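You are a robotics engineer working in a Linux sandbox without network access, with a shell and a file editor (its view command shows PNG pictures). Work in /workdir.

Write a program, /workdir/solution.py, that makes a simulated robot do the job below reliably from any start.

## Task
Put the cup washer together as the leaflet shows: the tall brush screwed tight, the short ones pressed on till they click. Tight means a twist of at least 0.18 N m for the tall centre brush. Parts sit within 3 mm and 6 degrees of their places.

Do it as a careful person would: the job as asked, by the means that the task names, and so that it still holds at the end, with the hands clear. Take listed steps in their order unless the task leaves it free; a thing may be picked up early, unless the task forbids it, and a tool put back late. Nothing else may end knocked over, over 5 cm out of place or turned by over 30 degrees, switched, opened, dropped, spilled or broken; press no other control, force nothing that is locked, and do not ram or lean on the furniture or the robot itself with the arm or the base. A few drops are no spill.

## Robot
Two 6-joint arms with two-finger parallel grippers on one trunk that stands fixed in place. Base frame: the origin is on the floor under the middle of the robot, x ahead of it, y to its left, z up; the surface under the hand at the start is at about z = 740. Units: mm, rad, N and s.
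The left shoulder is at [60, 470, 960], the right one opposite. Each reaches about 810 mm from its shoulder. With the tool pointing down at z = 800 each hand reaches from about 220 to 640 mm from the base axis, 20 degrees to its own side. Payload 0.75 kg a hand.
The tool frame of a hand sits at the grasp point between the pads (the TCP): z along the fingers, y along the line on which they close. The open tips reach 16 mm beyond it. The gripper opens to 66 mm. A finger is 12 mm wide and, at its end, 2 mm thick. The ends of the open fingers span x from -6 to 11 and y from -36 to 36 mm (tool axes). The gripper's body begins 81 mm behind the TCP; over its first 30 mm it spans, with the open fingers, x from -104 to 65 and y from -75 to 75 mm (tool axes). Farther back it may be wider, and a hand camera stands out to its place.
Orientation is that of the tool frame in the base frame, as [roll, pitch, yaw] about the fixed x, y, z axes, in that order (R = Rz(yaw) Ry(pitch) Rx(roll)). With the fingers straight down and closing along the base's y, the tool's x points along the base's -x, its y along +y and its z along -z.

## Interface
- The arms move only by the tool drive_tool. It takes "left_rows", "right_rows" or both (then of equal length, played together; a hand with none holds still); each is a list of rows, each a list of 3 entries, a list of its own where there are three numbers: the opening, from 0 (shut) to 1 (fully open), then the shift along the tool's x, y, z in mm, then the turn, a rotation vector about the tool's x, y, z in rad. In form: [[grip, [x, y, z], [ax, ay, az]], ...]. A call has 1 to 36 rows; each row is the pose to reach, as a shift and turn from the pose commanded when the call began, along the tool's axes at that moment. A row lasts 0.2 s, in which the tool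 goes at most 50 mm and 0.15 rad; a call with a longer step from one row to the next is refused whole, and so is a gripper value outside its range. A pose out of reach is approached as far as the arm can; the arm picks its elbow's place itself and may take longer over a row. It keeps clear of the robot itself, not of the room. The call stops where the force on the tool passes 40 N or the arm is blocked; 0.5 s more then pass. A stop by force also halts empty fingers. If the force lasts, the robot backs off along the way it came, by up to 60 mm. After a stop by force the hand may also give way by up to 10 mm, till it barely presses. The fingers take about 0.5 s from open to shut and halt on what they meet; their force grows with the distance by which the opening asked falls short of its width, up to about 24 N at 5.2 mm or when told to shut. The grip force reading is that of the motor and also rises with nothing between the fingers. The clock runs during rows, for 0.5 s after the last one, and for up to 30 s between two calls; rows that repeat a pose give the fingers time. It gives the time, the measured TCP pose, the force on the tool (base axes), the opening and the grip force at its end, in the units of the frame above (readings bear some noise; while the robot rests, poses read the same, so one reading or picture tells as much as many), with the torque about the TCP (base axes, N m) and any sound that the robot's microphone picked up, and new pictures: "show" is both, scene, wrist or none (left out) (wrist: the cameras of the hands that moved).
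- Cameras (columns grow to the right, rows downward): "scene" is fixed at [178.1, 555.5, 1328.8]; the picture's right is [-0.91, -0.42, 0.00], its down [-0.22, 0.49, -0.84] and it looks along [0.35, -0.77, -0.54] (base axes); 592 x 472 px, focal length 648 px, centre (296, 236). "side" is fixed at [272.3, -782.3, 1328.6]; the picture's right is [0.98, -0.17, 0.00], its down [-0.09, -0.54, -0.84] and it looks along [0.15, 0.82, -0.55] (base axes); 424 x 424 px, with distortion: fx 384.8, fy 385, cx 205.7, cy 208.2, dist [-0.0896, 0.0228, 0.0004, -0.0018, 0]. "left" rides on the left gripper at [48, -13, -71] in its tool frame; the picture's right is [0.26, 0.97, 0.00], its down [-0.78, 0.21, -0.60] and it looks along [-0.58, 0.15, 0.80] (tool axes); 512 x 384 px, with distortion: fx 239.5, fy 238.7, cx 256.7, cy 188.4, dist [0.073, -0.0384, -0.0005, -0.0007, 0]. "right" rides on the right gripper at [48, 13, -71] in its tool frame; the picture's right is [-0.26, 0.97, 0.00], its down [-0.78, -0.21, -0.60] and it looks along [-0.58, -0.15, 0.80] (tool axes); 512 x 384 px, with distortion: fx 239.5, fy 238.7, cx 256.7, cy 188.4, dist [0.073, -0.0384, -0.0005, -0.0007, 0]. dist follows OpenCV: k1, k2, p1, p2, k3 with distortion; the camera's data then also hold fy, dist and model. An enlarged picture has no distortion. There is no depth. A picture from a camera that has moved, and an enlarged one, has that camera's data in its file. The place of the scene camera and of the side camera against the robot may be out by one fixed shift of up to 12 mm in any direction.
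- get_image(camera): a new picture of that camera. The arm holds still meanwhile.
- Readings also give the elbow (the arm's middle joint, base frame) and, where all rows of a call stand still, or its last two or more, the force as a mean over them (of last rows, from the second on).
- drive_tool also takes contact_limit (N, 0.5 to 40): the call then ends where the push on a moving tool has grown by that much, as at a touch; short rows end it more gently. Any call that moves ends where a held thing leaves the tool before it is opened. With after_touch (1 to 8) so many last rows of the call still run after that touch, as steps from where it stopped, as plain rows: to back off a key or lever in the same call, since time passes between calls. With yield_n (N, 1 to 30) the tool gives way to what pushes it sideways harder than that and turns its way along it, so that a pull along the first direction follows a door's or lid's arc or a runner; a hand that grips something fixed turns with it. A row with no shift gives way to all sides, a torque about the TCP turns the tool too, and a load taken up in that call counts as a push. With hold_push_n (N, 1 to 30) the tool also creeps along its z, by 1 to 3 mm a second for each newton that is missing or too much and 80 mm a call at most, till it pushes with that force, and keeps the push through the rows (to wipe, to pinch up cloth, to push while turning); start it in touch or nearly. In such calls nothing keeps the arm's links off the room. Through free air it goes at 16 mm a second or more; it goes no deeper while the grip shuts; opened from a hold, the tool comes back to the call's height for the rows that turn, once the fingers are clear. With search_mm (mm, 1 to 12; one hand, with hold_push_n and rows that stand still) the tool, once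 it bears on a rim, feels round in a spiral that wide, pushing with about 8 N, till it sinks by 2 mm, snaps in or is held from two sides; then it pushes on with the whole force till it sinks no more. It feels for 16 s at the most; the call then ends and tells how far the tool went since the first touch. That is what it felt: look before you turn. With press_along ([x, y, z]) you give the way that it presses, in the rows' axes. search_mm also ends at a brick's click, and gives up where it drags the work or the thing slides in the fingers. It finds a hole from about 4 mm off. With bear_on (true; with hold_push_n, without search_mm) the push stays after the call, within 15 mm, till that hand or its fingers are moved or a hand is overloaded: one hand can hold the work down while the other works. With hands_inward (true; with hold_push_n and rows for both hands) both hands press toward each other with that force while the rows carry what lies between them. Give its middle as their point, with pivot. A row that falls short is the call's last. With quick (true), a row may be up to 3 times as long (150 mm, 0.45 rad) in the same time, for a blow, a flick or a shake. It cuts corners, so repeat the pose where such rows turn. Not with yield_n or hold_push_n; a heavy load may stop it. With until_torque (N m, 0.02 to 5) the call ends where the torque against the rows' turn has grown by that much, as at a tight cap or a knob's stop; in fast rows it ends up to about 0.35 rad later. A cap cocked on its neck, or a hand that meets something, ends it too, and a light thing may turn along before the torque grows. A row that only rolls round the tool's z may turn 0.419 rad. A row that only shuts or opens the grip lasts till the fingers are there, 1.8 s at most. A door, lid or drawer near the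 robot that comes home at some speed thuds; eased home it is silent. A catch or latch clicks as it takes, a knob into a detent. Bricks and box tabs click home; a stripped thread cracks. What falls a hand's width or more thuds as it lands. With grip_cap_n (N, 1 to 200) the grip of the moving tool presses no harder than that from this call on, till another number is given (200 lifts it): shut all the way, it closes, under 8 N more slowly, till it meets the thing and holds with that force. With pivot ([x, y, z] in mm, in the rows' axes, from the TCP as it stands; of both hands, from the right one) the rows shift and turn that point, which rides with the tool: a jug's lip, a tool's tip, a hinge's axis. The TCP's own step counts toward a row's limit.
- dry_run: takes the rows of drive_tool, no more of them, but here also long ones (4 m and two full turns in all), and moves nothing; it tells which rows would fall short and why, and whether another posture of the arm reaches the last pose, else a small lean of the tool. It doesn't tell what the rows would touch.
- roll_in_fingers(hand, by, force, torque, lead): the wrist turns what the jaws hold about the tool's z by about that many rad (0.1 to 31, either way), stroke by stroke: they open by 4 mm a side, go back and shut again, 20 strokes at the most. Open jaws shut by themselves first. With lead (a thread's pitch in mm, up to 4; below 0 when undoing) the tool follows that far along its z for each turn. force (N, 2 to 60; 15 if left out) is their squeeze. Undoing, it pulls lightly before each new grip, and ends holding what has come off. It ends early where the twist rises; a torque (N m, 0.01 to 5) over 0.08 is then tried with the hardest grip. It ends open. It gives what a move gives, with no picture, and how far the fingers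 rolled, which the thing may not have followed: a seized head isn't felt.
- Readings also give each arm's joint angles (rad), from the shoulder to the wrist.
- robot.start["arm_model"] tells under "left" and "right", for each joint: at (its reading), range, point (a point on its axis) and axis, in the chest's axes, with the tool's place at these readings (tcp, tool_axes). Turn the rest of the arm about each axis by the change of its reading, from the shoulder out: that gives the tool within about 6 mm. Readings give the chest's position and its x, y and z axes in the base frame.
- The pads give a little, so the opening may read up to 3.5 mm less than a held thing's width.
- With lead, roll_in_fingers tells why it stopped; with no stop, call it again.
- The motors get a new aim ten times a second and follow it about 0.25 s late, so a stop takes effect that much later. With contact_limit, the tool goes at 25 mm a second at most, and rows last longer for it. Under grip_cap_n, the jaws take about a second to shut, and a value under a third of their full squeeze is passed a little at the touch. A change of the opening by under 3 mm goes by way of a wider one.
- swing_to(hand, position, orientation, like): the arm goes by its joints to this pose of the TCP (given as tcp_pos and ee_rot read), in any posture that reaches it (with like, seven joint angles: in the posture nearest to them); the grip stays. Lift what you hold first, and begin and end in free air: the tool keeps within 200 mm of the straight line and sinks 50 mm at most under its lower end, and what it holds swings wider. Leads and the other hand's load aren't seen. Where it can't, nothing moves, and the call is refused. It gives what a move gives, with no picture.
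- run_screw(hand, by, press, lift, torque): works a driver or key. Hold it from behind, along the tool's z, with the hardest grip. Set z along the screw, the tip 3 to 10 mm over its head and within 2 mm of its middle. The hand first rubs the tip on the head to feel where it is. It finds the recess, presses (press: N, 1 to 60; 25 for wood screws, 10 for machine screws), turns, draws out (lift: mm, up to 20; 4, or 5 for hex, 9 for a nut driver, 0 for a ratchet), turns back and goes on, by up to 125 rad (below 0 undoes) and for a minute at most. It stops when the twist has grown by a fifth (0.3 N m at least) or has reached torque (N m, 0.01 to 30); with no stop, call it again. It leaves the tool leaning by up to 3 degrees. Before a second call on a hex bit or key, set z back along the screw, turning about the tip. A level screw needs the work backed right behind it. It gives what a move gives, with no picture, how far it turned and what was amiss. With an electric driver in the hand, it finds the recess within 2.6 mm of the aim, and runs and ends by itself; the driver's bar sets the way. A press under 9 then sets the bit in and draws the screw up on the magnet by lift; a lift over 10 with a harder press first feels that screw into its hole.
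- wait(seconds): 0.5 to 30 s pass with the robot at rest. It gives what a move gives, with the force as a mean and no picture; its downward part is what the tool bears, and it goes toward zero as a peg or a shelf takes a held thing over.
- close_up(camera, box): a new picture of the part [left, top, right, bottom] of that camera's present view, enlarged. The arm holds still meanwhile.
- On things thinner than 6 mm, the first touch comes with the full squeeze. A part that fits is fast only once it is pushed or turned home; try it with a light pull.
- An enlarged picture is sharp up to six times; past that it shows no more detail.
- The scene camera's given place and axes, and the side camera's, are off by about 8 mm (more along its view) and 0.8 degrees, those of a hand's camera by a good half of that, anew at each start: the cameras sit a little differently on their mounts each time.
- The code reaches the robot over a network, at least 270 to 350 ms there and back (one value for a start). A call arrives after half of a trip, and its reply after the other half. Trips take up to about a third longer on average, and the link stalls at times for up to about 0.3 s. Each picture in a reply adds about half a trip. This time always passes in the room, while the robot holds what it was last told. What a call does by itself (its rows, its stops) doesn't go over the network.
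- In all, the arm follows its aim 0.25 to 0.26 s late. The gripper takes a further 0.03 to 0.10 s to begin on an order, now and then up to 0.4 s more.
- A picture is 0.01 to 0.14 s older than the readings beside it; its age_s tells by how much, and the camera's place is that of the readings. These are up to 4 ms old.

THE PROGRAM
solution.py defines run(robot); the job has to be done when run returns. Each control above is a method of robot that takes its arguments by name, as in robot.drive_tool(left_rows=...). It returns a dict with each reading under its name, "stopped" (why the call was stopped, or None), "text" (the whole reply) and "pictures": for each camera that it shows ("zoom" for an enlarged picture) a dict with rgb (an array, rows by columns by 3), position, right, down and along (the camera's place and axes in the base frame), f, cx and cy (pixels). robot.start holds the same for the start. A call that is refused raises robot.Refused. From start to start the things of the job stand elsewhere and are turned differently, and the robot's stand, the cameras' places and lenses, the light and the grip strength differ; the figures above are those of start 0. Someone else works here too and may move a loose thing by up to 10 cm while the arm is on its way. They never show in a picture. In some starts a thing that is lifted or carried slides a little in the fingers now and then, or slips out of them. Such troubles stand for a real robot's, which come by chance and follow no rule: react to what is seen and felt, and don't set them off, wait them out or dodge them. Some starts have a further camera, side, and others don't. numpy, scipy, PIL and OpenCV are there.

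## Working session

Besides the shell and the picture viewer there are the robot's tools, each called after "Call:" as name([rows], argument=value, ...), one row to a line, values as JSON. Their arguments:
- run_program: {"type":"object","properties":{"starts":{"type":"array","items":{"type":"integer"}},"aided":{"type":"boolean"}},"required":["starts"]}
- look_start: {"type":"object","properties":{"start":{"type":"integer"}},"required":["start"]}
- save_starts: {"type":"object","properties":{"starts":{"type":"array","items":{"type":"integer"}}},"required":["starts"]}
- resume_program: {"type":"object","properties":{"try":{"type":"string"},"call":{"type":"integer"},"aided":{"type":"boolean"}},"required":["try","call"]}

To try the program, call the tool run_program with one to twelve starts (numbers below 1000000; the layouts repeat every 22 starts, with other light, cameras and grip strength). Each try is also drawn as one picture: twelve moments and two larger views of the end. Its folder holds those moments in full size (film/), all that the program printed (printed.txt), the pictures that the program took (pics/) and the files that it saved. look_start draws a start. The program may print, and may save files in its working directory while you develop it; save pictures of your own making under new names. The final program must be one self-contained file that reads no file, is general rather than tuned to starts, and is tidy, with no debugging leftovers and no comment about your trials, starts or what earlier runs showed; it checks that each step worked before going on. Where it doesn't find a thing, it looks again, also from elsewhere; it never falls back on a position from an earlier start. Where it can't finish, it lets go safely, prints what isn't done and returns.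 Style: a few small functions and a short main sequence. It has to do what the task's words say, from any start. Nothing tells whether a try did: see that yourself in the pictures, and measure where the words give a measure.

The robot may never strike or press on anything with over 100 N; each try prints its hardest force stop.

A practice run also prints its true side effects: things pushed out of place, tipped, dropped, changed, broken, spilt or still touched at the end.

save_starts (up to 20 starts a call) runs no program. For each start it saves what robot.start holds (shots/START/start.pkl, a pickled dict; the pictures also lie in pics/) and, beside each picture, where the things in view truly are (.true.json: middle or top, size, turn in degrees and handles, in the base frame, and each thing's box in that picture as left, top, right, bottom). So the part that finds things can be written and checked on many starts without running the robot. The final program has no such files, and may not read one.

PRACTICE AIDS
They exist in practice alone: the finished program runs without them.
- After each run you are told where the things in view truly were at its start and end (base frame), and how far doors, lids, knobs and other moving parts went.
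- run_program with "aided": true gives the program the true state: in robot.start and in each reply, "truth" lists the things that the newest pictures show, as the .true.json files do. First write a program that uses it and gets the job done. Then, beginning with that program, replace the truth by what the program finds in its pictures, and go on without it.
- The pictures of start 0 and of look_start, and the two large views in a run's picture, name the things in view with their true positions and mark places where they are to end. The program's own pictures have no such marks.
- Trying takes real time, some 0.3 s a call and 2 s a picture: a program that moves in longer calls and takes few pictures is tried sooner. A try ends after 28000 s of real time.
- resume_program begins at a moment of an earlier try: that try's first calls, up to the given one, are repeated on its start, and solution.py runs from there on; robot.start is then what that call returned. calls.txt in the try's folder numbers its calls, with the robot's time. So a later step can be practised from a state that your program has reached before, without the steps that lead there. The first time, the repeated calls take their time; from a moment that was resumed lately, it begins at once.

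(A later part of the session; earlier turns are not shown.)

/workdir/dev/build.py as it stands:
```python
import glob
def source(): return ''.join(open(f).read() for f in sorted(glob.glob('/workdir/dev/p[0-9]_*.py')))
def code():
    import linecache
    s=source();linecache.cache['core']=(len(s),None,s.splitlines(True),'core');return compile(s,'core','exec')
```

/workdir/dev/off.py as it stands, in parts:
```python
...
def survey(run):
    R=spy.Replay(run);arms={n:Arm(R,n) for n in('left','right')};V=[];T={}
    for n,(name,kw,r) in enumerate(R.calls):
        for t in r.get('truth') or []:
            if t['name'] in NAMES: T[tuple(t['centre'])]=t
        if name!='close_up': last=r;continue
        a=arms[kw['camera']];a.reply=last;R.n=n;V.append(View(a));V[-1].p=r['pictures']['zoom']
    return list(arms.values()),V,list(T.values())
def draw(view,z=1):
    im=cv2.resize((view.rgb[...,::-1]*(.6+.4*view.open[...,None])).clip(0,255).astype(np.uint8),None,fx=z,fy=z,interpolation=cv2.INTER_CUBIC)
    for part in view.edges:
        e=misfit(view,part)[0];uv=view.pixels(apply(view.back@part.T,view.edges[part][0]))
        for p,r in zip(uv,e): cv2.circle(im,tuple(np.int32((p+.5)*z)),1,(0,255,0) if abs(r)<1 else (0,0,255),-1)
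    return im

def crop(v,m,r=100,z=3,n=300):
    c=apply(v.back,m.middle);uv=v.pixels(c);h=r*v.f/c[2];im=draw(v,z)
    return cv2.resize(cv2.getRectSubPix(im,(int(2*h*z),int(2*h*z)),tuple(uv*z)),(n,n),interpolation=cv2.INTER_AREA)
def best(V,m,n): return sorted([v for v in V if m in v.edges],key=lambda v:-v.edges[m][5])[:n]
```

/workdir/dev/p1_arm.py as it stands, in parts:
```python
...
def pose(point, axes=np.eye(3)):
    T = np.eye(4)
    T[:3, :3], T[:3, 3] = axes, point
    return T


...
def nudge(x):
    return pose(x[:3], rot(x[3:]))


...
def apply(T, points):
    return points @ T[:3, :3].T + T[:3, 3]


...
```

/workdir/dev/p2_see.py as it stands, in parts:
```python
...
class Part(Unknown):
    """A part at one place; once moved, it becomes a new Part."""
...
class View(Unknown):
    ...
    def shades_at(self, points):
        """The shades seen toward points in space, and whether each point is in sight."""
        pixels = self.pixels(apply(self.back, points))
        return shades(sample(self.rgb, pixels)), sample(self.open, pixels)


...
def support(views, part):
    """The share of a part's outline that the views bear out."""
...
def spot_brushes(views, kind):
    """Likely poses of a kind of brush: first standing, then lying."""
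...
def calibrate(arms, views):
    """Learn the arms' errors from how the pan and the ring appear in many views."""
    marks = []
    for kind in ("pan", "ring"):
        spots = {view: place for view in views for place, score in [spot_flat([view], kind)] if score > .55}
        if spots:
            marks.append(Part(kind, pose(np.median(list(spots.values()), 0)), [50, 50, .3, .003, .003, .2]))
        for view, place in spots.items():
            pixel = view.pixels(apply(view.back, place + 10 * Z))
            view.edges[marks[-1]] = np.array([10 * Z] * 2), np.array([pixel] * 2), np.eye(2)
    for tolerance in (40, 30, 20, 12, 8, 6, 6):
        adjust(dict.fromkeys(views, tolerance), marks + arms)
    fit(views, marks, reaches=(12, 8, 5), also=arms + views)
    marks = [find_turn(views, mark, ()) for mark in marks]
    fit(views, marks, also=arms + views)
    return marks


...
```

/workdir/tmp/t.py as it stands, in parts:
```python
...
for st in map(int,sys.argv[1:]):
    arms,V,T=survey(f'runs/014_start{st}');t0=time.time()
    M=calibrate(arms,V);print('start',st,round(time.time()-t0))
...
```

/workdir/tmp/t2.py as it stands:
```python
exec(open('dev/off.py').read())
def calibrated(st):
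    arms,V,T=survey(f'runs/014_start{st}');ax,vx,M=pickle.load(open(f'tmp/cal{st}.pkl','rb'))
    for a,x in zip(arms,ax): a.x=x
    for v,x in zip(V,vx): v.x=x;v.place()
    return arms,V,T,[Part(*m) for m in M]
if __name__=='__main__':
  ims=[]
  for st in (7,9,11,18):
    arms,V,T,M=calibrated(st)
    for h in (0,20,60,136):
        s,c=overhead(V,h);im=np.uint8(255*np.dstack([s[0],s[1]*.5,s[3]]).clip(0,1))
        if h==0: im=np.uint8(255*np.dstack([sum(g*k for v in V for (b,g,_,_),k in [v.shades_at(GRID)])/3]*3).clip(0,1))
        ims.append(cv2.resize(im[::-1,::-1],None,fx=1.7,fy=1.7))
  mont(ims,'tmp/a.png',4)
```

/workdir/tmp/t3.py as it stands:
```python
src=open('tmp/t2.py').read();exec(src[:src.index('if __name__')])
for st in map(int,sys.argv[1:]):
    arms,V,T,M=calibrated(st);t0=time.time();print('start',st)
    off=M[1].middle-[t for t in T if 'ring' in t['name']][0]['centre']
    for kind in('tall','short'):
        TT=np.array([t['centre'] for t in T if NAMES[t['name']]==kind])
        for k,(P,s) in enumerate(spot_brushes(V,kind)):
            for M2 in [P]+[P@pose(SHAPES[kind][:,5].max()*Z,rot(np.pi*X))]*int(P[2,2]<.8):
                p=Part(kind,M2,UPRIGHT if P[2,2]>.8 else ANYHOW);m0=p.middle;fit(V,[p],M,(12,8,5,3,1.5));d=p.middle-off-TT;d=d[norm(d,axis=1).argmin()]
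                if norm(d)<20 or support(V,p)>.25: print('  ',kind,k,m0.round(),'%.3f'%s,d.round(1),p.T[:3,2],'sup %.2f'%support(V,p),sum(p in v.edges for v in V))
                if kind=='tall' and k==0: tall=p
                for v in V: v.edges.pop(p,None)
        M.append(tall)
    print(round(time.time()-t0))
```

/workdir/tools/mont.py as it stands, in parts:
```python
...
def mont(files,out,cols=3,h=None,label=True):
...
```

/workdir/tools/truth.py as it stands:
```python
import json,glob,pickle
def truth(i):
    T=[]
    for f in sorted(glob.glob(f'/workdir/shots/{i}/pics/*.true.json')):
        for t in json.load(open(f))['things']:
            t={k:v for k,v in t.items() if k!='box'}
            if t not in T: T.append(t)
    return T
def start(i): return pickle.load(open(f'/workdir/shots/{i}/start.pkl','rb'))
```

```bash
cd /workdir
head -34 runs/015_start7/out.txt; sed -i 's/014_start/015_start/' tmp/t.py tmp/t2.py; sed -i '/^def crop/,$d' tmp/t.py; python - <<'E'
exec(open('dev/off.py').read())
arms,V,T=survey('runs/015_start7')
mont([cv2.resize(draw(v),None,fx=.5,fy=.5) for v in V],'tmp/a.png',6)
print(len(V),V[0].rgb.shape)
E
```

```text
left [270. 337. 954.] [ 1.2 -0.3  1.5] [-0.38 -0.48  2.43 -0.29  0.95  0.87]
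left [449. 381. 955.] [-0.6  0.2 -0.8] [-0.    0.19  1.76 -0.47  1.25  1.77]
left [618. 366. 961.] [-0.4  0.9  3. ] [-0.05  0.71  0.86 -0.39  1.47  1.33]
left [608. 207. 971.] [-0.5 -0.2  0.3] [-0.45  0.74  0.77 -0.01  1.32  0.83]
left [574. 229. 959.] [-0.2  0.1 -0.4] [-0.34  0.81  0.67 -0.29  1.62  1.43]
left [469. 222. 955.] [ 1.1 -0.8  1.4] [-0.37  0.45  1.35 -0.45  1.39  1.73]
left [293. 209. 963.] [1.1 0.  0.9] [-0.72 -0.07  2.   -0.23  1.07  1.05]
left [240.  26. 959.] [-0.9  0.8 -1.4] [-1.3   0.36  1.45  0.29  1.23 -1.25]
left [342. -29. 960.] [-0.7  0.3  1.7] [-1.06  0.78  0.7   0.    1.57 -1.23]
left [327. -86. 967.] [ 0.2 -0.2  1. ] [-1.13  0.74  0.79  0.01  1.25 -2.23]
left [354.  38. 968.] [ 1.1 -0.7  2. ] [-0.82  0.4   1.4  -0.46  1.09  0.14]
left [406. -21. 959.] [0.3 0.  0.2] [-0.96  0.56  1.17  0.01  0.91 -0.01]
left [288. 150. 963.] [ 0.6 -0.3  0.6] [-0.95 -0.15  2.2  -0.01  0.49  0.31]
left [498.  17. 981.] [-0.1  0.3  5. ] [-0.8   0.85  0.53 -0.01  1.4   1.03]
left [508.  95. 959.] [0.4 1.  1.8] [-0.69  0.77  0.72 -0.    1.48  2.03]
left [364.  32. 958.] [-0.4 -0.3  1.9] [-0.96  0.53  1.14 -0.01  1.31  1.54]
right [ 253. -405.  954.] [1.  0.5 1.7] [ 0.08 -0.66  2.53  0.3   1.03 -0.94]
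right [ 427. -459.  955.] [-1.2 -0.4 -0.2] [-0.21  0.1   1.88  0.47  1.25 -1.83]
right [ 604. -441.  961.] [-1.4 -0.3  1. ] [-0.09  0.61  1.05  0.39  1.39 -1.37]
right [ 621. -269.  963.] [ 0.3 -0.4 -0.6] [ 0.34  0.73  0.79  0.01  1.36 -0.83]
right [ 563. -310.  959.] [0.4 0.5 1. ] [ 0.2   0.6   1.05  0.3   1.46 -1.49]
right [ 454. -307.  955.] [0.5 0.1 1.5] [ 0.19  0.29  1.6   0.46  1.33 -1.82]
right [ 283. -289.  963.] [ 0.4 -0.1  1.2] [ 0.54 -0.27  2.21  0.24  1.08 -1.11]
right [240. -98. 959.] [-0.  -0.9 -1.5] [ 1.25  0.16  1.75 -0.3   1.15  1.32]
right [341. -49. 960.] [-0.9 -0.7  2.2] [ 0.98  0.47  1.24 -0.    1.33  1.24]
right [331.  21. 970.] [ 0.1 -1.2 -0.6] [ 1.07  0.53  1.13 -0.01  1.18  2.23]
right [ 346. -118.  968.] [0.2 0.7 1.6] [ 0.71  0.18  1.72  0.5   1.01 -0.25]
right [398. -52. 959.] [-0.4 -1.7  0.1] [ 0.89  0.33  1.54 -0.01  0.78  0.02]
right [ 275. -220.  963.] [0.2 0.4 0.3] [ 0.86 -0.36  2.4   0.01  0.51 -0.31]
right [508. -69. 961.] [-1.1 -0.6  1.4] [ 0.73  0.72  0.84  0.01  1.29 -1.03]
right [ 515. -166.  961.] [-0.1  0.4 -0.7] [ 0.59  0.64  0.95  0.    1.45 -2.03]
right [ 360. -111.  958.] [ 0.8  0.6 -0.3] [ 0.87  0.31  1.51  0.01  1.17 -1.55]
32 (384, 512, 3)
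```

View /workdir/tmp/a.png

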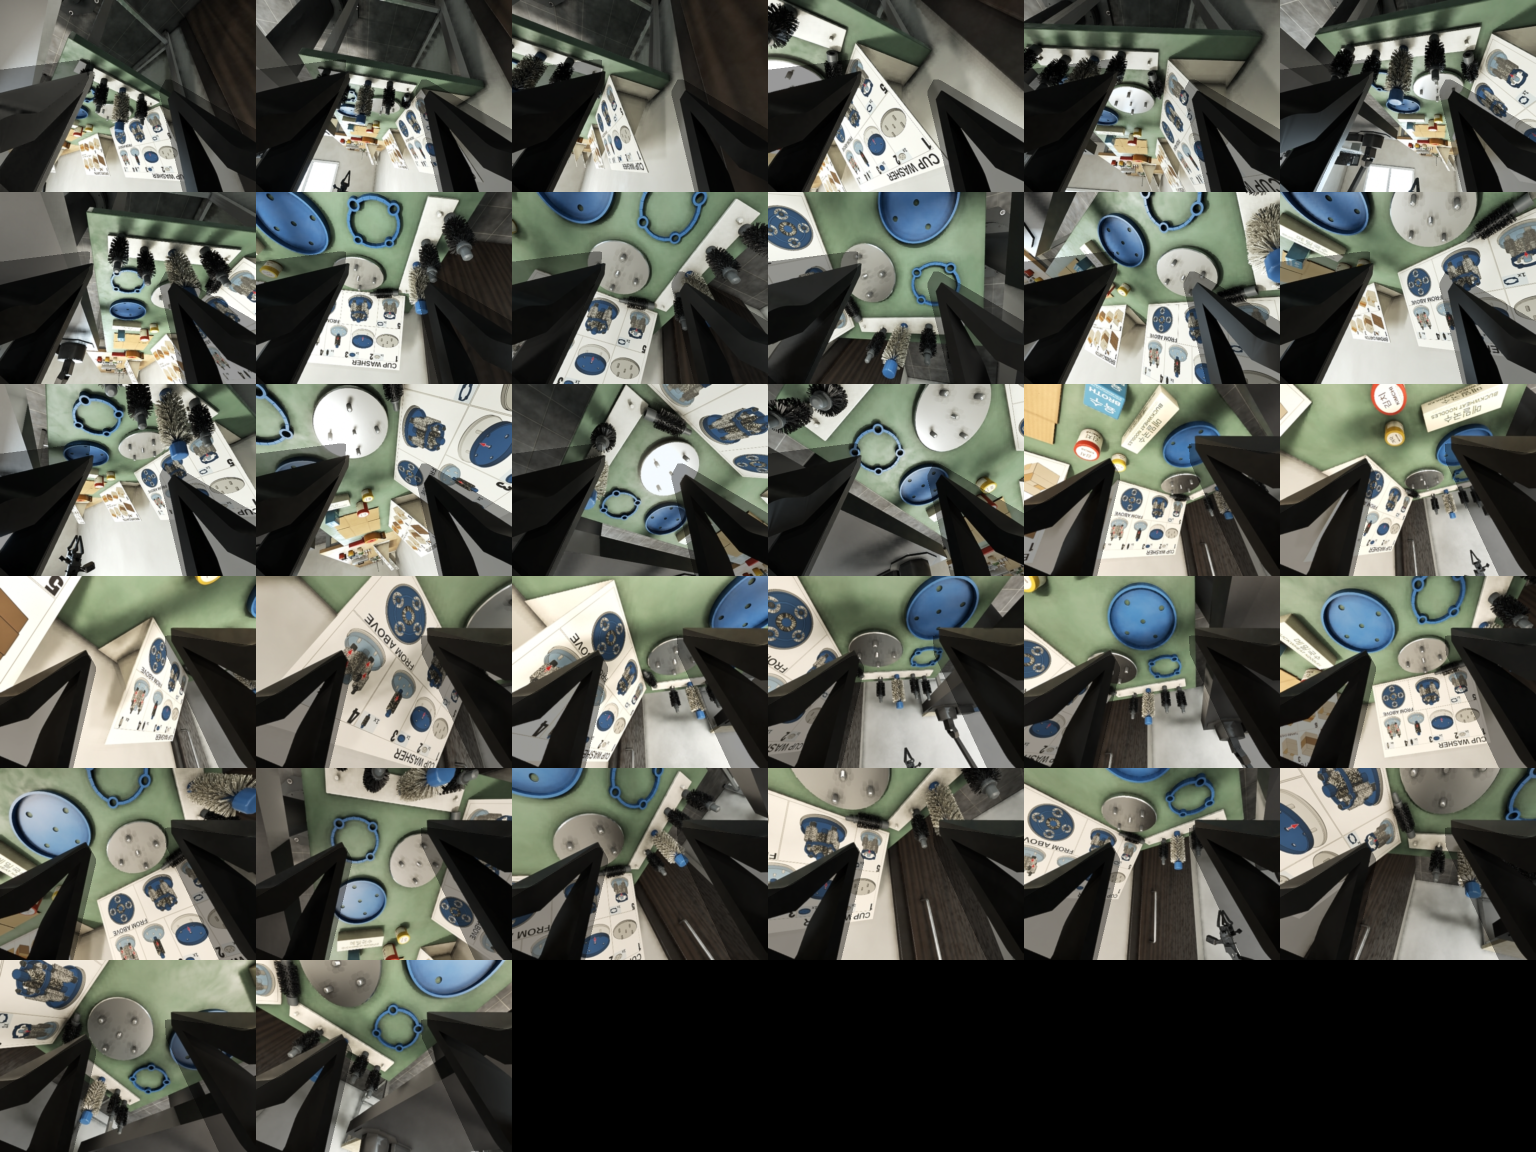

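```bash
cd /workdir && export OMP_NUM_THREADS=1 OPENBLAS_NUM_THREADS=1; (python tmp/t.py 7 11 9 > tmp/o1.txt; python tmp/t3.py 7 11 9 >> tmp/o1.txt) 2>&1 & (export OMP_NUM_THREADS=1 OPENBLAS_NUM_THREADS=1; cd /workdir; python tmp/t.py 13 4 15 > tmp/o2.txt; python tmp/t3.py 13 4 15 >> tmp/o2.txt) 2>&1; wait; cd /workdir; cat tmp/o1.txt tmp/o2.txt | grep -v view
```

```text
Traceback (most recent call last):
  File "/workdir/tmp/t.py", line 4, in <module>
    M=calibrate(arms,V);print('start',st,round(time.time()-t0))
  File "core", line 611, in calibrate
    adjust(dict.fromkeys(views, tolerance), marks + arms)
    ~~~~~~^^^^^^^^^^^^^^^^^^^^^^^^^^^^^^^^^^^^^^^^^^^^^^^
  File "core", line 491, in adjust
    weight = (30 if view.edges[part].strength is None else .25) / (tolerance + error**2 / tolerance)**2
                    ^^^^^^^^^^^^^^^^^^^^^^^^^
AttributeError: 'tuple' object has no attribute 'strength'
Traceback (most recent call last):
  File "/workdir/tmp/t.py", line 4, in <module>
    M=calibrate(arms,V);print('start',st,round(time.time()-t0))
  File "core", line 611, in calibrate
    adjust(dict.fromkeys(views, tolerance), marks + arms)
    ~~~~~~^^^^^^^^^^^^^^^^^^^^^^^^^^^^^^^^^^^^^^^^^^^^^^^
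  File "core", line 491, in adjust
    weight = (30 if view.edges[part].strength is None else .25) / (tolerance + error**2 / tolerance)**2
                    ^^^^^^^^^^^^^^^^^^^^^^^^^
AttributeError: 'tuple' object has no attribute 'strength'
Traceback (most recent call last):
  File "/workdir/tmp/t3.py", line 3, in <module>
    arms,V,T,M=calibrated(st);t0=time.time();print('start',st)
               ~~~~~~~~~~^^^^
  File "<string>", line 3, in calibrated
FileNotFoundError: [Errno 2] No such file or directory: 'tmp/cal4.pkl'
start 7
   tall 0 [412. 108. 818.] 0.142 [-0.4  1.7  0.3] [-0. -0.  1.] sup 0.58 21
   tall 2 [416. 148. 818.] 0.003 [-0.4  1.7  0.3] [-0. -0.  1.] sup 0.58 21
   tall 5 [ 284. -472.  777.] 0.020 [-131.3 -586.3  -49. ] [0.52 0.81 0.27] sup 0.27 7
   tall 5 [ 284. -472.  777.] 0.020 [-118.1 -589.2  -48.2] [-0.45 -0.85 -0.26] sup 0.41 7
   short 0 [344. 108. 802.] 0.150 [-0.8  0.7  0.1] [-0. -0.  1.] sup 0.51 21
   short 1 [280. 132. 802.] 0.145 [-0.9  0.2  0.1] [ 0. -0.  1.] sup 0.46 14
   short 2 [484. 132. 802.] 0.119 [-0.5  2.  -0.2] [-0.  0.  1.] sup 0.47 23
   short 9 [576.  40. 770.] 0.068 [ 1.7 10.7 -1.1] [-0.18 -0.92  0.36] sup 0.16 27
   short 9 [576.  40. 770.] 0.068 [-2.3  6.5  2.2] [ 0.26  0.89 -0.37] sup 0.17 27
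36
start 11
   tall 0 [464.  60. 818.] 0.176 [-0.8  0.4  2. ] [-0. -0.  1.] sup 0.46 22
   tall 5 [ 400. -520.  777.] 0.038 [ -64.6 -576.4  -52.1] [ 0.52 -0.79 -0.33] sup 0.29 7
   short 0 [388.  60. 802.] 0.250 [-0.6  0.3  1.2] [-0. -0.  1.] sup 0.42 26
   short 1 [616.  72. 802.] 0.183 [-0.4  1.   2.2] [-0. -0.  1.] sup 0.36 23
   short 2 [300. 100. 802.] 0.064 [-1.3 -1.   1.4] [-0. -0.  1.] sup 0.35 19
   short 9 [544. -16. 770.] 0.127 [-2.2  3.7 -2.9] [-0.11 -0.93  0.35] sup 0.21 27
   short 9 [544. -16. 770.] 0.127 [-0.6  3.8  0.2] [ 0.05  0.95 -0.32] sup 0.28 27
37
start 9
   tall 0 [500. 172. 818.] 0.170 [ 2.3 -1.5  0.8] [-0. -0.  1.] sup 0.46 17
   tall 1 [512. 212. 818.] 0.005 [ 2.6 -0.1  1. ] [-0. -0.  1.] sup 0.47 17
   short 0 [404. 172. 802.] 0.221 [ 1.7 -0.6  0.2] [-0. -0.  1.] sup 0.37 22
   short 1 [300. 192. 802.] 0.090 [ 2.  -0.3  0.9] [-0.  0.  1.] sup 0.34 14
   short 2 [512.  92. 802.] 0.045 [ 0.7 -1.9  0.2] [ 0. -0.  1.] sup 0.42 23
   short 3 [700. 176. 802.] 0.026 [ 1.6 -3.7  0.4] [-0. -0.  1.] sup 0.34 15
38
start 13
   tall 0 [396. 128. 818.] 0.142 [0.8 1.5 1.4] [-0. -0.  1.] sup 0.60 18
   short 0 [276. 148. 802.] 0.225 [-0.4  0.6  0.8] [-0. -0.  1.] sup 0.43 14
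   short 1 [328. 124. 802.] 0.199 [0.4 1.4 0.5] [-0. -0.  1.] sup 0.49 18
   short 2 [536. 128. 802.] 0.129 [0.9 2.  1.1] [-0. -0.  1.] sup 0.49 24
   short 3 [540.  64. 802.] 0.067 [0.9 1.6 1. ] [-0. -0.  1.] sup 0.46 24
36
```

```bash
cd /workdir && export OMP_NUM_THREADS=1 OPENBLAS_NUM_THREADS=1; sed -i 's/view.edges\[marks\[-1\]\] = np.array(\[10 \* Z\] \* 2), np.array(\[pixel\] \* 2), np.eye(2)/view.edges[marks[-1]] = Edges(np.array([10 * Z] * 2), np.array([pixel] * 2), np.eye(2))/' dev/p2_see.py; (python tmp/t.py 7 11 9 > tmp/o1.txt) 2>&1 & (python tmp/t.py 13 4 15 > tmp/o2.txt) 2>&1; wait; cat tmp/o1.txt tmp/o2.txt | grep -v view; python - <<'E'
import sys;sys.path.insert(0,'tools')
from truth import truth
for s in (7,11):
    for t in truth(s):
        if 'short' in t['name'] and t['centre'][2]<790: print(t)
E
```

```text
start 7 7
  pan [7.77 3.01 0.06] -0.1 0.45 0.6
  ring [ 6.17  3.17 -0.21] 0.5 0.53 0.45
  foot [ 6.8   4.76 -0.23] 0.6 0.59 0.63
   [-0.26  0.43 -0.18  2.34 -0.74  1.01 -0.25  0.77 -1.68 -0.25] [-3.19 -8.71 -1.95] [ 0.04 -0.35 -0.2 ]
   [ 1.13  0.42 -1.05 -1.55 -1.44  1.41 -0.36  0.65  1.29 -0.48] [-0.97  3.5   5.25] [0.22 0.03 0.05]
start 11 7
  pan [ 3.7  -1.23 -0.39] 0.2 0.32 0.71
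  ring [ 3.36 -1.45  0.02] 0.3 0.44 0.52
  foot [ 3.85 -1.07  0.33] 0.1 0.52 0.73
   [ 2.42 -0.74  0.14 -6.78  0.29 -0.75  0.65 -0.29  0.54 -1.54] [3.06 0.72 0.74] [ 0.08 -0.34 -0.29]
   [ 1.42  0.04 -0.14 -4.18 -1.19 -3.77 -0.23  0.45  0.02 -0.18] [-1.27 -0.9   3.11] [0.1  0.07 0.01]
start 9 8
  pan [-2.67 -3.28 -0.15] -0.6 0.46 0.79
  ring [-0.91 -2.73 -0.11] -1.1 0.49 0.77
  foot [-1.35 -4.22 -0.39] -0.4 0.57 0.81
   [-1.41  0.27 -0.09  2.3  -1.62  0.37 -0.47  0.62 -0.25 -1.56] [1.01 0.58 5.33] [0.03 0.06 0.04]
   [ 0.02  0.18  0.06 -1.75  1.16 -1.44 -0.36  0.3  -1.06 -0.4 ] [-5.04 -1.31 -1.67] [0.03 0.01 0.02]
start 13 7
  pan [3.59 2.06 0.01] 0.2 0.42 0.78
  ring [ 1.93  1.67 -0.29] 0.2 0.48 0.76
  foot [3.44 2.84 0.33] 0.4 0.63 0.87
   [-0.09  0.33 -0.42  1.29  0.6   1.04 -0.02  0.07  0.01 -0.29] [-0.04 -1.47  5.56] [ 0.04 -0.21 -0.13]
   [ 0.11 -0.18 -0.1   0.53 -1.09  2.39 -0.27  0.05  0.14 -0.04] [-3.26 -3.13 -6.92] [ 0.41 -0.03  0.04]
start 4 8
  pan [-0.86  3.2  -0.38] 0.4 0.39 0.82
  ring [-2.83  2.96  0.06] 0.6 0.47 0.73
  foot [-2.06  4.78 -0.22] 0.8 0.56 0.83
   [ 1.08 -0.    0.14 -1.47  1.96 -0.4  -0.01 -0.35 -0.12 -0.83] [-1.54  0.89 -0.14] [-0.12 -0.07 -0.05]
   [ 1.23  0.07  0.36 -1.88 -1.54 -3.22 -0.02  0.27 -1.45 -0.86] [ 5.19 -3.79  5.24] [-0.21 -0.3  -0.32]
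start 15 7
  pan [ 2.26  2.87 -0.15] 0.3 0.4 0.8
  ring [ 0.41  3.41 -0.11] 0.6 0.47 0.64
  foot [ 1.5   4.91 -0.08] 0.4 0.52 0.72
   [ 0.99 -0.46  0.81 -1.2   0.43  2.79  0.91 -0.65 -0.11  0.08] [ 4.27  1.28 -0.91] [0.29 0.21 0.17]
   [-0.12 -0.    0.01  1.79 -1.27 -2.3   0.05  0.1   0.33 -0.46] [-3.83 -1.73  8.36] [-0.05  0.1   0.06]
{'name': 'short side brush', 'centre': [573.0, 26.0, 760.0], 'size': [39.0, 38.0, 116.0], 'yaw': -165.0, 'tilt': 90, 'foot_top_z': [737.0, 782.0]}
{'name': 'short side brush', 'centre': [544.0, -21.0, 772.0], 'size': [39.0, 38.0, 116.0], 'yaw': 36.0, 'tilt': 69, 'foot_top_z': [727.0, 818.0]}
```

```bash
cd /workdir && export OMP_NUM_THREADS=1 OPENBLAS_NUM_THREADS=1; cat > tmp/t4.py <<'E'
src=open('tmp/t2.py').read();exec(src[:src.index('if __name__')])
ims=[]
for st in (7,11):
    arms,V,T,M=calibrated(st);C=list(spot_brushes(V,'short'))
    P=C[9][0];mid=apply(P,58*Z);h=np.arctan2(P[1,2],P[0,2]);res=[]
    for tilt in (1.25,1.57):
      for hh in (h,h+np.pi):
        for flip in (0,1) if tilt<1.5 else (0,):
          A=pose([mid[0],mid[1],TABLE+19+35*np.cos(tilt)],rot(hh*Z)@rot(tilt*Y)@rot(flip*np.pi*X))@pose(-58*Z)
          p=Part('short',A,ANYHOW);fit(V,[p],M,(12,8,5,3,1.5));print(st,tilt,round(hh,2),flip,p.middle,p.T[:3,2],round(support(V,p),2));res.append(p)
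    p=max(res,key=lambda p:support(V,p))
    for v in V:
        for k in list(v.edges):
            if k is not p: del v.edges[k]
    ims+=[crop(v,p,70) for v in best(V,p,10)]
mont(ims,'tmp/a.png',5)
E
python tmp/t4.py
```

```text
7 1.25 -1.83 0 [581.06  38.19 757.67] [-0.22 -0.89  0.4 ] 0.15
7 1.25 -1.83 1 [577.31  35.57 761.12] [ 0.25  0.9  -0.36] 0.18
7 1.25 1.31 0 [579.13  39.6  769.3 ] [0.29 0.9  0.32] 0.1
7 1.25 1.31 1 [580.12  40.74 770.64] [-0.3 -0.9 -0.3] 0.11
7 1.57 -1.83 0 [581.69  39.71 753.82] [-0.16 -0.97  0.17] 0.15
7 1.57 1.31 0 [579.36  35.07 755.88] [ 0.24  0.96 -0.12] 0.17
11 1.25 -1.83 0 [544.58 -19.44 769.09] [-0.11 -0.92  0.37] 0.23
11 1.25 -1.83 1 [546.64 -18.53 771.96] [ 0.05  0.94 -0.33] 0.29
11 1.25 1.31 0 [546.57 -16.39 773.27] [0.03 0.88 0.47] 0.1
11 1.25 1.31 1 [546.81 -14.6  771.93] [-0.14 -0.93 -0.33] 0.12
11 1.57 -1.83 0 [545.46 -11.15 762.11] [-0.08 -0.99 -0.07] 0.18
11 1.57 1.31 0 [544.05 -21.01 758.03] [ 0.11  0.99 -0.04] 0.24
```

View /workdir/tmp/a.png

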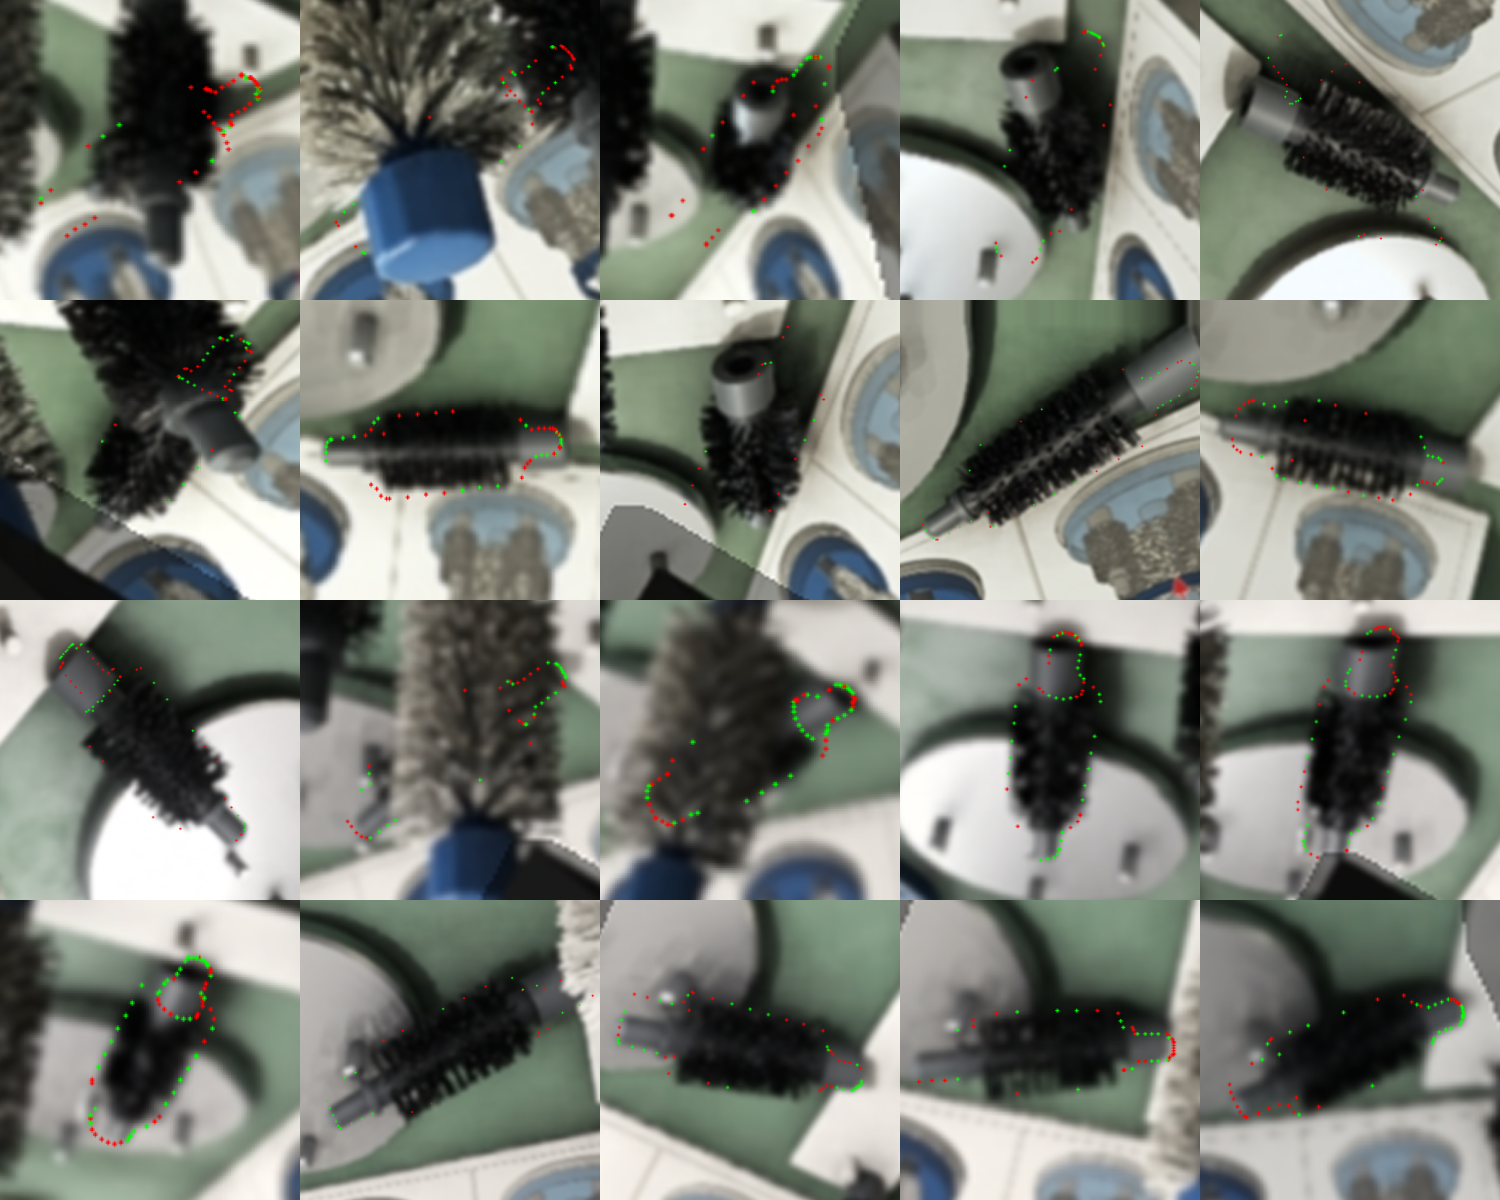

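```bash
cd /workdir && export OMP_NUM_THREADS=1 OPENBLAS_NUM_THREADS=1; cat > tmp/t4.py <<'E'
src=open('tmp/t2.py').read();exec(src[:src.index('if __name__')])
def mean_shades(views, points):
    total, count = 0, 0
    for view in views:
        seen, sight = view.shades_at(points)
        total, count = total + seen * sight, count + np.float32(sight)
    return np.float32(total / np.maximum(count, 1)), count
def sift(views, kind, T):
    tubes=SHAPES[kind]; half = tubes[:,5].max()/2*Z
    dots=np.array([[.85*r*np.cos(a+z),.85*r*np.sin(a+z),z,m] for _,_,_,r,low,high,m in tubes for z in np.arange(low+2,high,6) for a in np.arange(6)*np.pi/3])
    P=dots[:,:3]-half;m=dots[:,3]
    T=T@pose(half);rng=np.random.default_rng(0)
    for spread in (8,8,6,6,4,4,2,2,1):
        steps=rng.normal(size=(150,6))*spread*[1,1,1,.02,.02,0]
        pts=np.array([apply(T@nudge(s),P) for s in steps])
        (blue,green,_,dark),_=mean_shades(views,pts);neutral=1-blue-green
        sc=(np.select([m==BLUE,m==DARK_BRISTLE,m==DARK],[blue,dark,(neutral+np.minimum(2*dark,1))/2],neutral)*(pts[...,2]>TABLE+2)).mean(1)
        T=T@nudge(steps[sc.argsort()[-8:]].mean(0))
    return T@pose(-half),sc.max()
ims=[]
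for st in (7,11):
    arms,V,T,M=calibrated(st);C=list(spot_brushes(V,'short'))
    for kind,P in [('short',c[0]) for c in C[:3]]+[('tall',next(spot_brushes(V,'tall'))[0])]:
        p=Part(kind,P,UPRIGHT);fit(V,[p],M,(12,8,5,3,1.5));M.append(p)
    P=C[9][0];res=[]
    for A in (P,P@pose(116*Z,rot(np.pi*X))):
          t0=time.time();A,s=sift(V,'short',A);p=Part('short',A,ANYHOW);print(st,p.middle,p.T[:3,2],s,time.time()-t0)
          fit(V,[p],M,(3,2,1.5));print('     ',p.middle,p.T[:3,2],round(support(V,p),2));p.s=s;res.append(p)
    p=max(res,key=lambda p:p.s)
    for v in V:
        for k in list(v.edges):
            if k is not p: del v.edges[k]
    ims+=[crop(v,p,70) for v in best(V,p,10)]
mont(ims,'tmp/a.png',5)
E
python tmp/t4.py
```

```text
7 [574.17  36.82 763.44] [-0.   -0.98  0.2 ] 0.77368885 0.2500917911529541
      [574.24  35.25 762.37] [ 0.03 -0.98  0.21] 0.21
7 [578.64  40.28 758.82] [-0.22  0.97 -0.06] 0.82759005 0.24680805206298828
      [578.95  38.48 757.17] [-0.25  0.97 -0.  ] 0.27
11 [548.95 -23.3  762.57] [ 0.06 -0.99  0.14] 0.8395771 0.2439265251159668
      [549.05 -23.34 761.61] [ 0.05 -0.98  0.17] 0.26
11 [548.22 -17.44 765.08] [-0.02  0.97 -0.24] 0.85544795 0.24662041664123535
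      [547.87 -17.5  764.63] [-0.02  0.98 -0.22] 0.23
```

View /workdir/tmp/a.png

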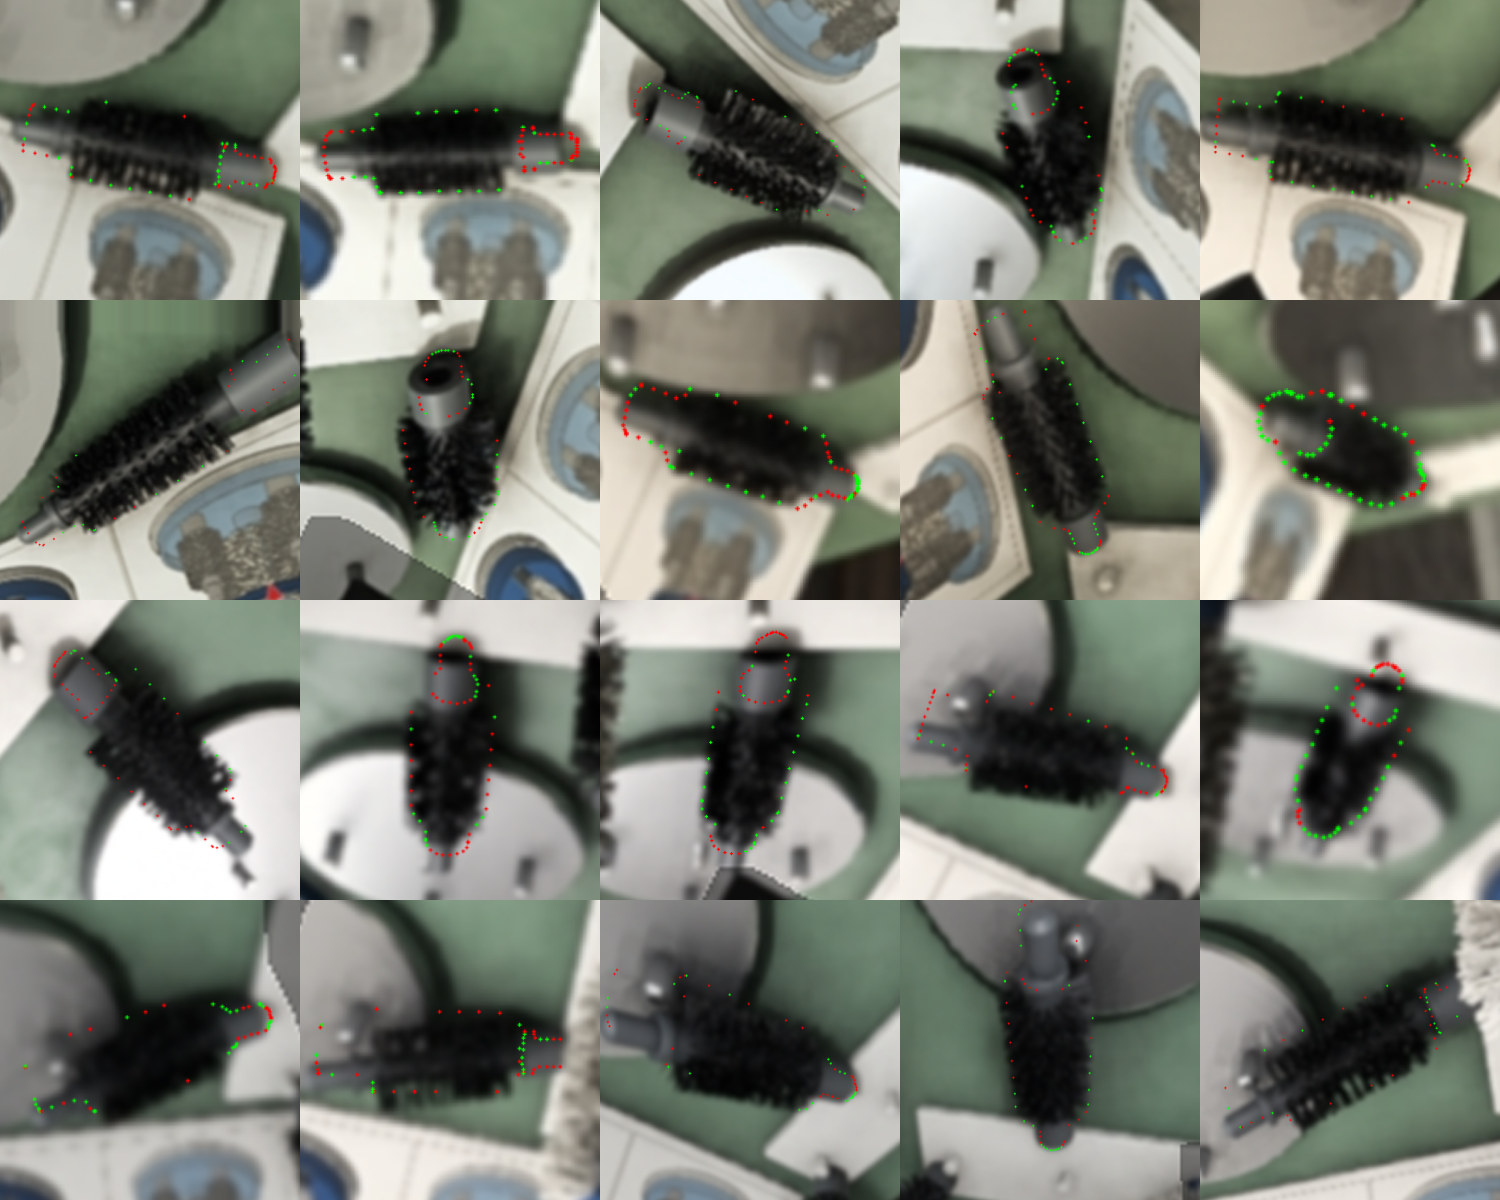

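```bash
cd /workdir && export OMP_NUM_THREADS=1 OPENBLAS_NUM_THREADS=1; cat > tmp/t4.py <<'E'
src=open('tmp/t2.py').read();exec(src[:src.index('if __name__')])
def contrast(views, kind, poses):
    """For each pose of a brush, how much more like it the pictures are within its outline than around it."""
    tubes=SHAPES[kind];length=tubes[:,5].max()
    rows=[(z,z,side*(r-d),side*(r+d),m) for _,_,_,r,low,high,m in tubes[:-1] for z in np.linspace(low+4,high-3,4) if high-low>10 for side in(-1,1) for d in (.25*r,.5*r)]
    rows+=[(z+d,z-d,t,t,tubes[0,6]) for z,ds in ((0,(3,6)),(length,(-3,-6))) for d in ds for t in(-3,3)]
    rows=np.array(rows);z,t,m=rows[:,:2],rows[:,2:4],rows[:,4:]
    total,count=0,10
    origin,axis=poses[:,None,None,:3,3],poses[:,None,None,:3,2]
    for view in views:
        ray=origin+axis*length/2-view.T[:3,3]
        across=np.cross(axis,ray);w=norm(across,axis=-1);
        (blue,green,grey,dark),sight=view.shades_at(origin+axis*z[...,None]+across/w[...,None]*t[...,None])
        like=np.select([m==BLUE,m==DARK_BRISTLE,m==DARK],[blue,dark,np.minimum(1-blue-green,.5+dark)],1-blue-green)
        weight=sight.min(-1)*(w/norm(ray,axis=-1))[...,0]**3
        total,count=total+((like[...,0]-like[...,1])*weight).sum(1),count+weight.sum(1)
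    return total/count
def sift(views, kind, T,seed=0):
    half = pose(SHAPES[kind][:,5].max()/2*Z);rng=np.random.default_rng(seed);best=[T@half]*10
    for spread in np.geomspace(9,.7,12):
        poses=np.array([*best]+[M@nudge(s) for M in best for s in rng.normal(size=(20,6))*spread*[1,1,1,.03,.03,0]])
        sc=contrast(views,kind,poses@inv(half))*(poses[:,2,3]>TABLE+17)
        best=poses[sc.argsort()[-10:]]
    return best[-1]@inv(half),sc.max()
for st in (7,11):
    arms,V,T,M=calibrated(st);C=list(spot_brushes(V,'short'))
    for kind,P in [('short',c[0]) for c in C[:3]]+[('tall',next(spot_brushes(V,'tall'))[0])]:
        p=Part(kind,P,UPRIGHT);fit(V,[p],M,(12,8,5,3,1.5));M.append(p);print(kind,contrast(V,kind,p.T[None]))
    for k in (9,9,10,11,12):
      P=C[k][0];res=[]
      for A in (P,P@pose(116*Z,rot(np.pi*X))):
          t0=time.time();A,s=sift(V,'short',A,int(t0*1000));p=Part('short',A,ANYHOW);print(st,k,p.middle,p.T[:3,2],s.round(3),round(time.time()-t0,1),end='')
          fit(V,[p],M,(3,2,1.5));print('     ',p.middle,p.T[:3,2],round(support(V,p),2));p.s=s;res.append(p)
E
python tmp/t4.py
```

```text
short [0.32]
short [0.34]
short [0.25]
tall [0.42]
7 9 [579.95  30.26 759.48] [ 0.28 -0.96 -0.02] 0.409 1.3      [579.63  31.49 758.9 ] [ 0.26 -0.97  0.  ] 0.4
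7 9 [578.15  34.13 758.57] [-0.32  0.95 -0.07] 0.383 1.3      [578.86  34.65 757.48] [-0.31  0.95 -0.02] 0.28
7 9 [580.04  31.08 759.25] [ 0.26 -0.97  0.01] 0.409 1.3      [579.6   31.59 758.83] [ 0.26 -0.97  0.01] 0.4
7 9 [578.58  33.87 757.15] [-0.34  0.94 -0.03] 0.383 1.3      [579.03  34.75 757.  ] [-0.32  0.95 -0.  ] 0.28
7 10 [ 169.05 -228.14  779.9 ] [-0.38  0.78 -0.5 ] 0.179 1.4      [ 167.84 -228.08  780.23] [-0.4   0.77 -0.5 ] 0.08
7 10 [ 166.45 -233.28  781.37] [-0.63  0.17 -0.76] 0.164 1.3      [ 167.85 -233.37  782.74] [-0.64  0.14 -0.76] 0.07
7 11 [272.9  135.38 771.43] [ 0.14 -0.58  0.8 ] 0.189 1.4      [271.56 136.29 773.74] [ 0.15 -0.62  0.77] 0.07
7 11 [275.84 156.46 798.52] [-0.17  0.48  0.86] 0.286 1.3      [275.58 156.05 801.65] [-0.16  0.51  0.85] 0.15
7 12 [342.12 112.97 800.11] [ 0.02 -0.06  1.  ] 0.372 1.3      [341.57 114.27 802.77] [ 0.01 -0.06  1.  ] 0.33
7 12 [342.75 120.52 790.3 ] [ 0.06  0.33 -0.94] 0.346 1.4      [341.68 120.48 791.3 ] [ 0.04  0.33 -0.94] 0.21
short [0.34]
short [0.3]
short [0.29]
tall [0.44]
11 9 [546.55 -20.09 772.39] [ 0.01 -0.92  0.38] 0.415 1.3      [547.37 -20.98 771.94] [ 0.01 -0.92  0.38] 0.42
11 9 [544.65 -19.92 769.66] [-0.1   0.93 -0.35] 0.342 1.3      [546.18 -19.11 771.7 ] [-0.09  0.94 -0.33] 0.27
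11 9 [546.77 -19.95 772.04] [-0.   -0.92  0.39] 0.413 1.3      [547.4  -20.65 771.74] [ 0.01 -0.92  0.38] 0.4
11 9 [545.48 -19.89 769.26] [-0.11  0.94 -0.33] 0.341 1.3      [546.26 -18.92 771.7 ] [-0.1   0.94 -0.32] 0.28
11 10 [296.57 103.66 794.06] [-0.01 -0.02  1.  ] 0.339 1.3      [295.28 103.43 796.69] [-0.01 -0.02  1.  ] 0.28
11 10 [294.04 101.83 792.9 ] [-0.04  0.03 -1.  ] 0.272 1.3      [295.2  102.8  793.42] [-0.03  0.03 -1.  ] 0.19
11 11 [625.35 186.15 760.75] [0.24 0.85 0.46] 0.124 1.3      [626.35 188.36 762.02] [0.23 0.83 0.5 ] 0.1
11 11 [624.08 182.38 763.82] [-0.29 -0.84 -0.47] 0.119 1.3      [622.65 180.99 765.44] [-0.29 -0.85 -0.44] 0.12
11 12 [388.95  59.69 802.25] [ 0.01 -0.04  1.  ] 0.366 1.3      [388.64  58.13 807.69] [-0.   -0.01  1.  ] 0.44
11 12 [387.96  76.17 778.3 ] [-0.02  0.69 -0.72] 0.236 1.3      [388.26  76.84 776.43] [-0.02  0.69 -0.72] 0.1
```

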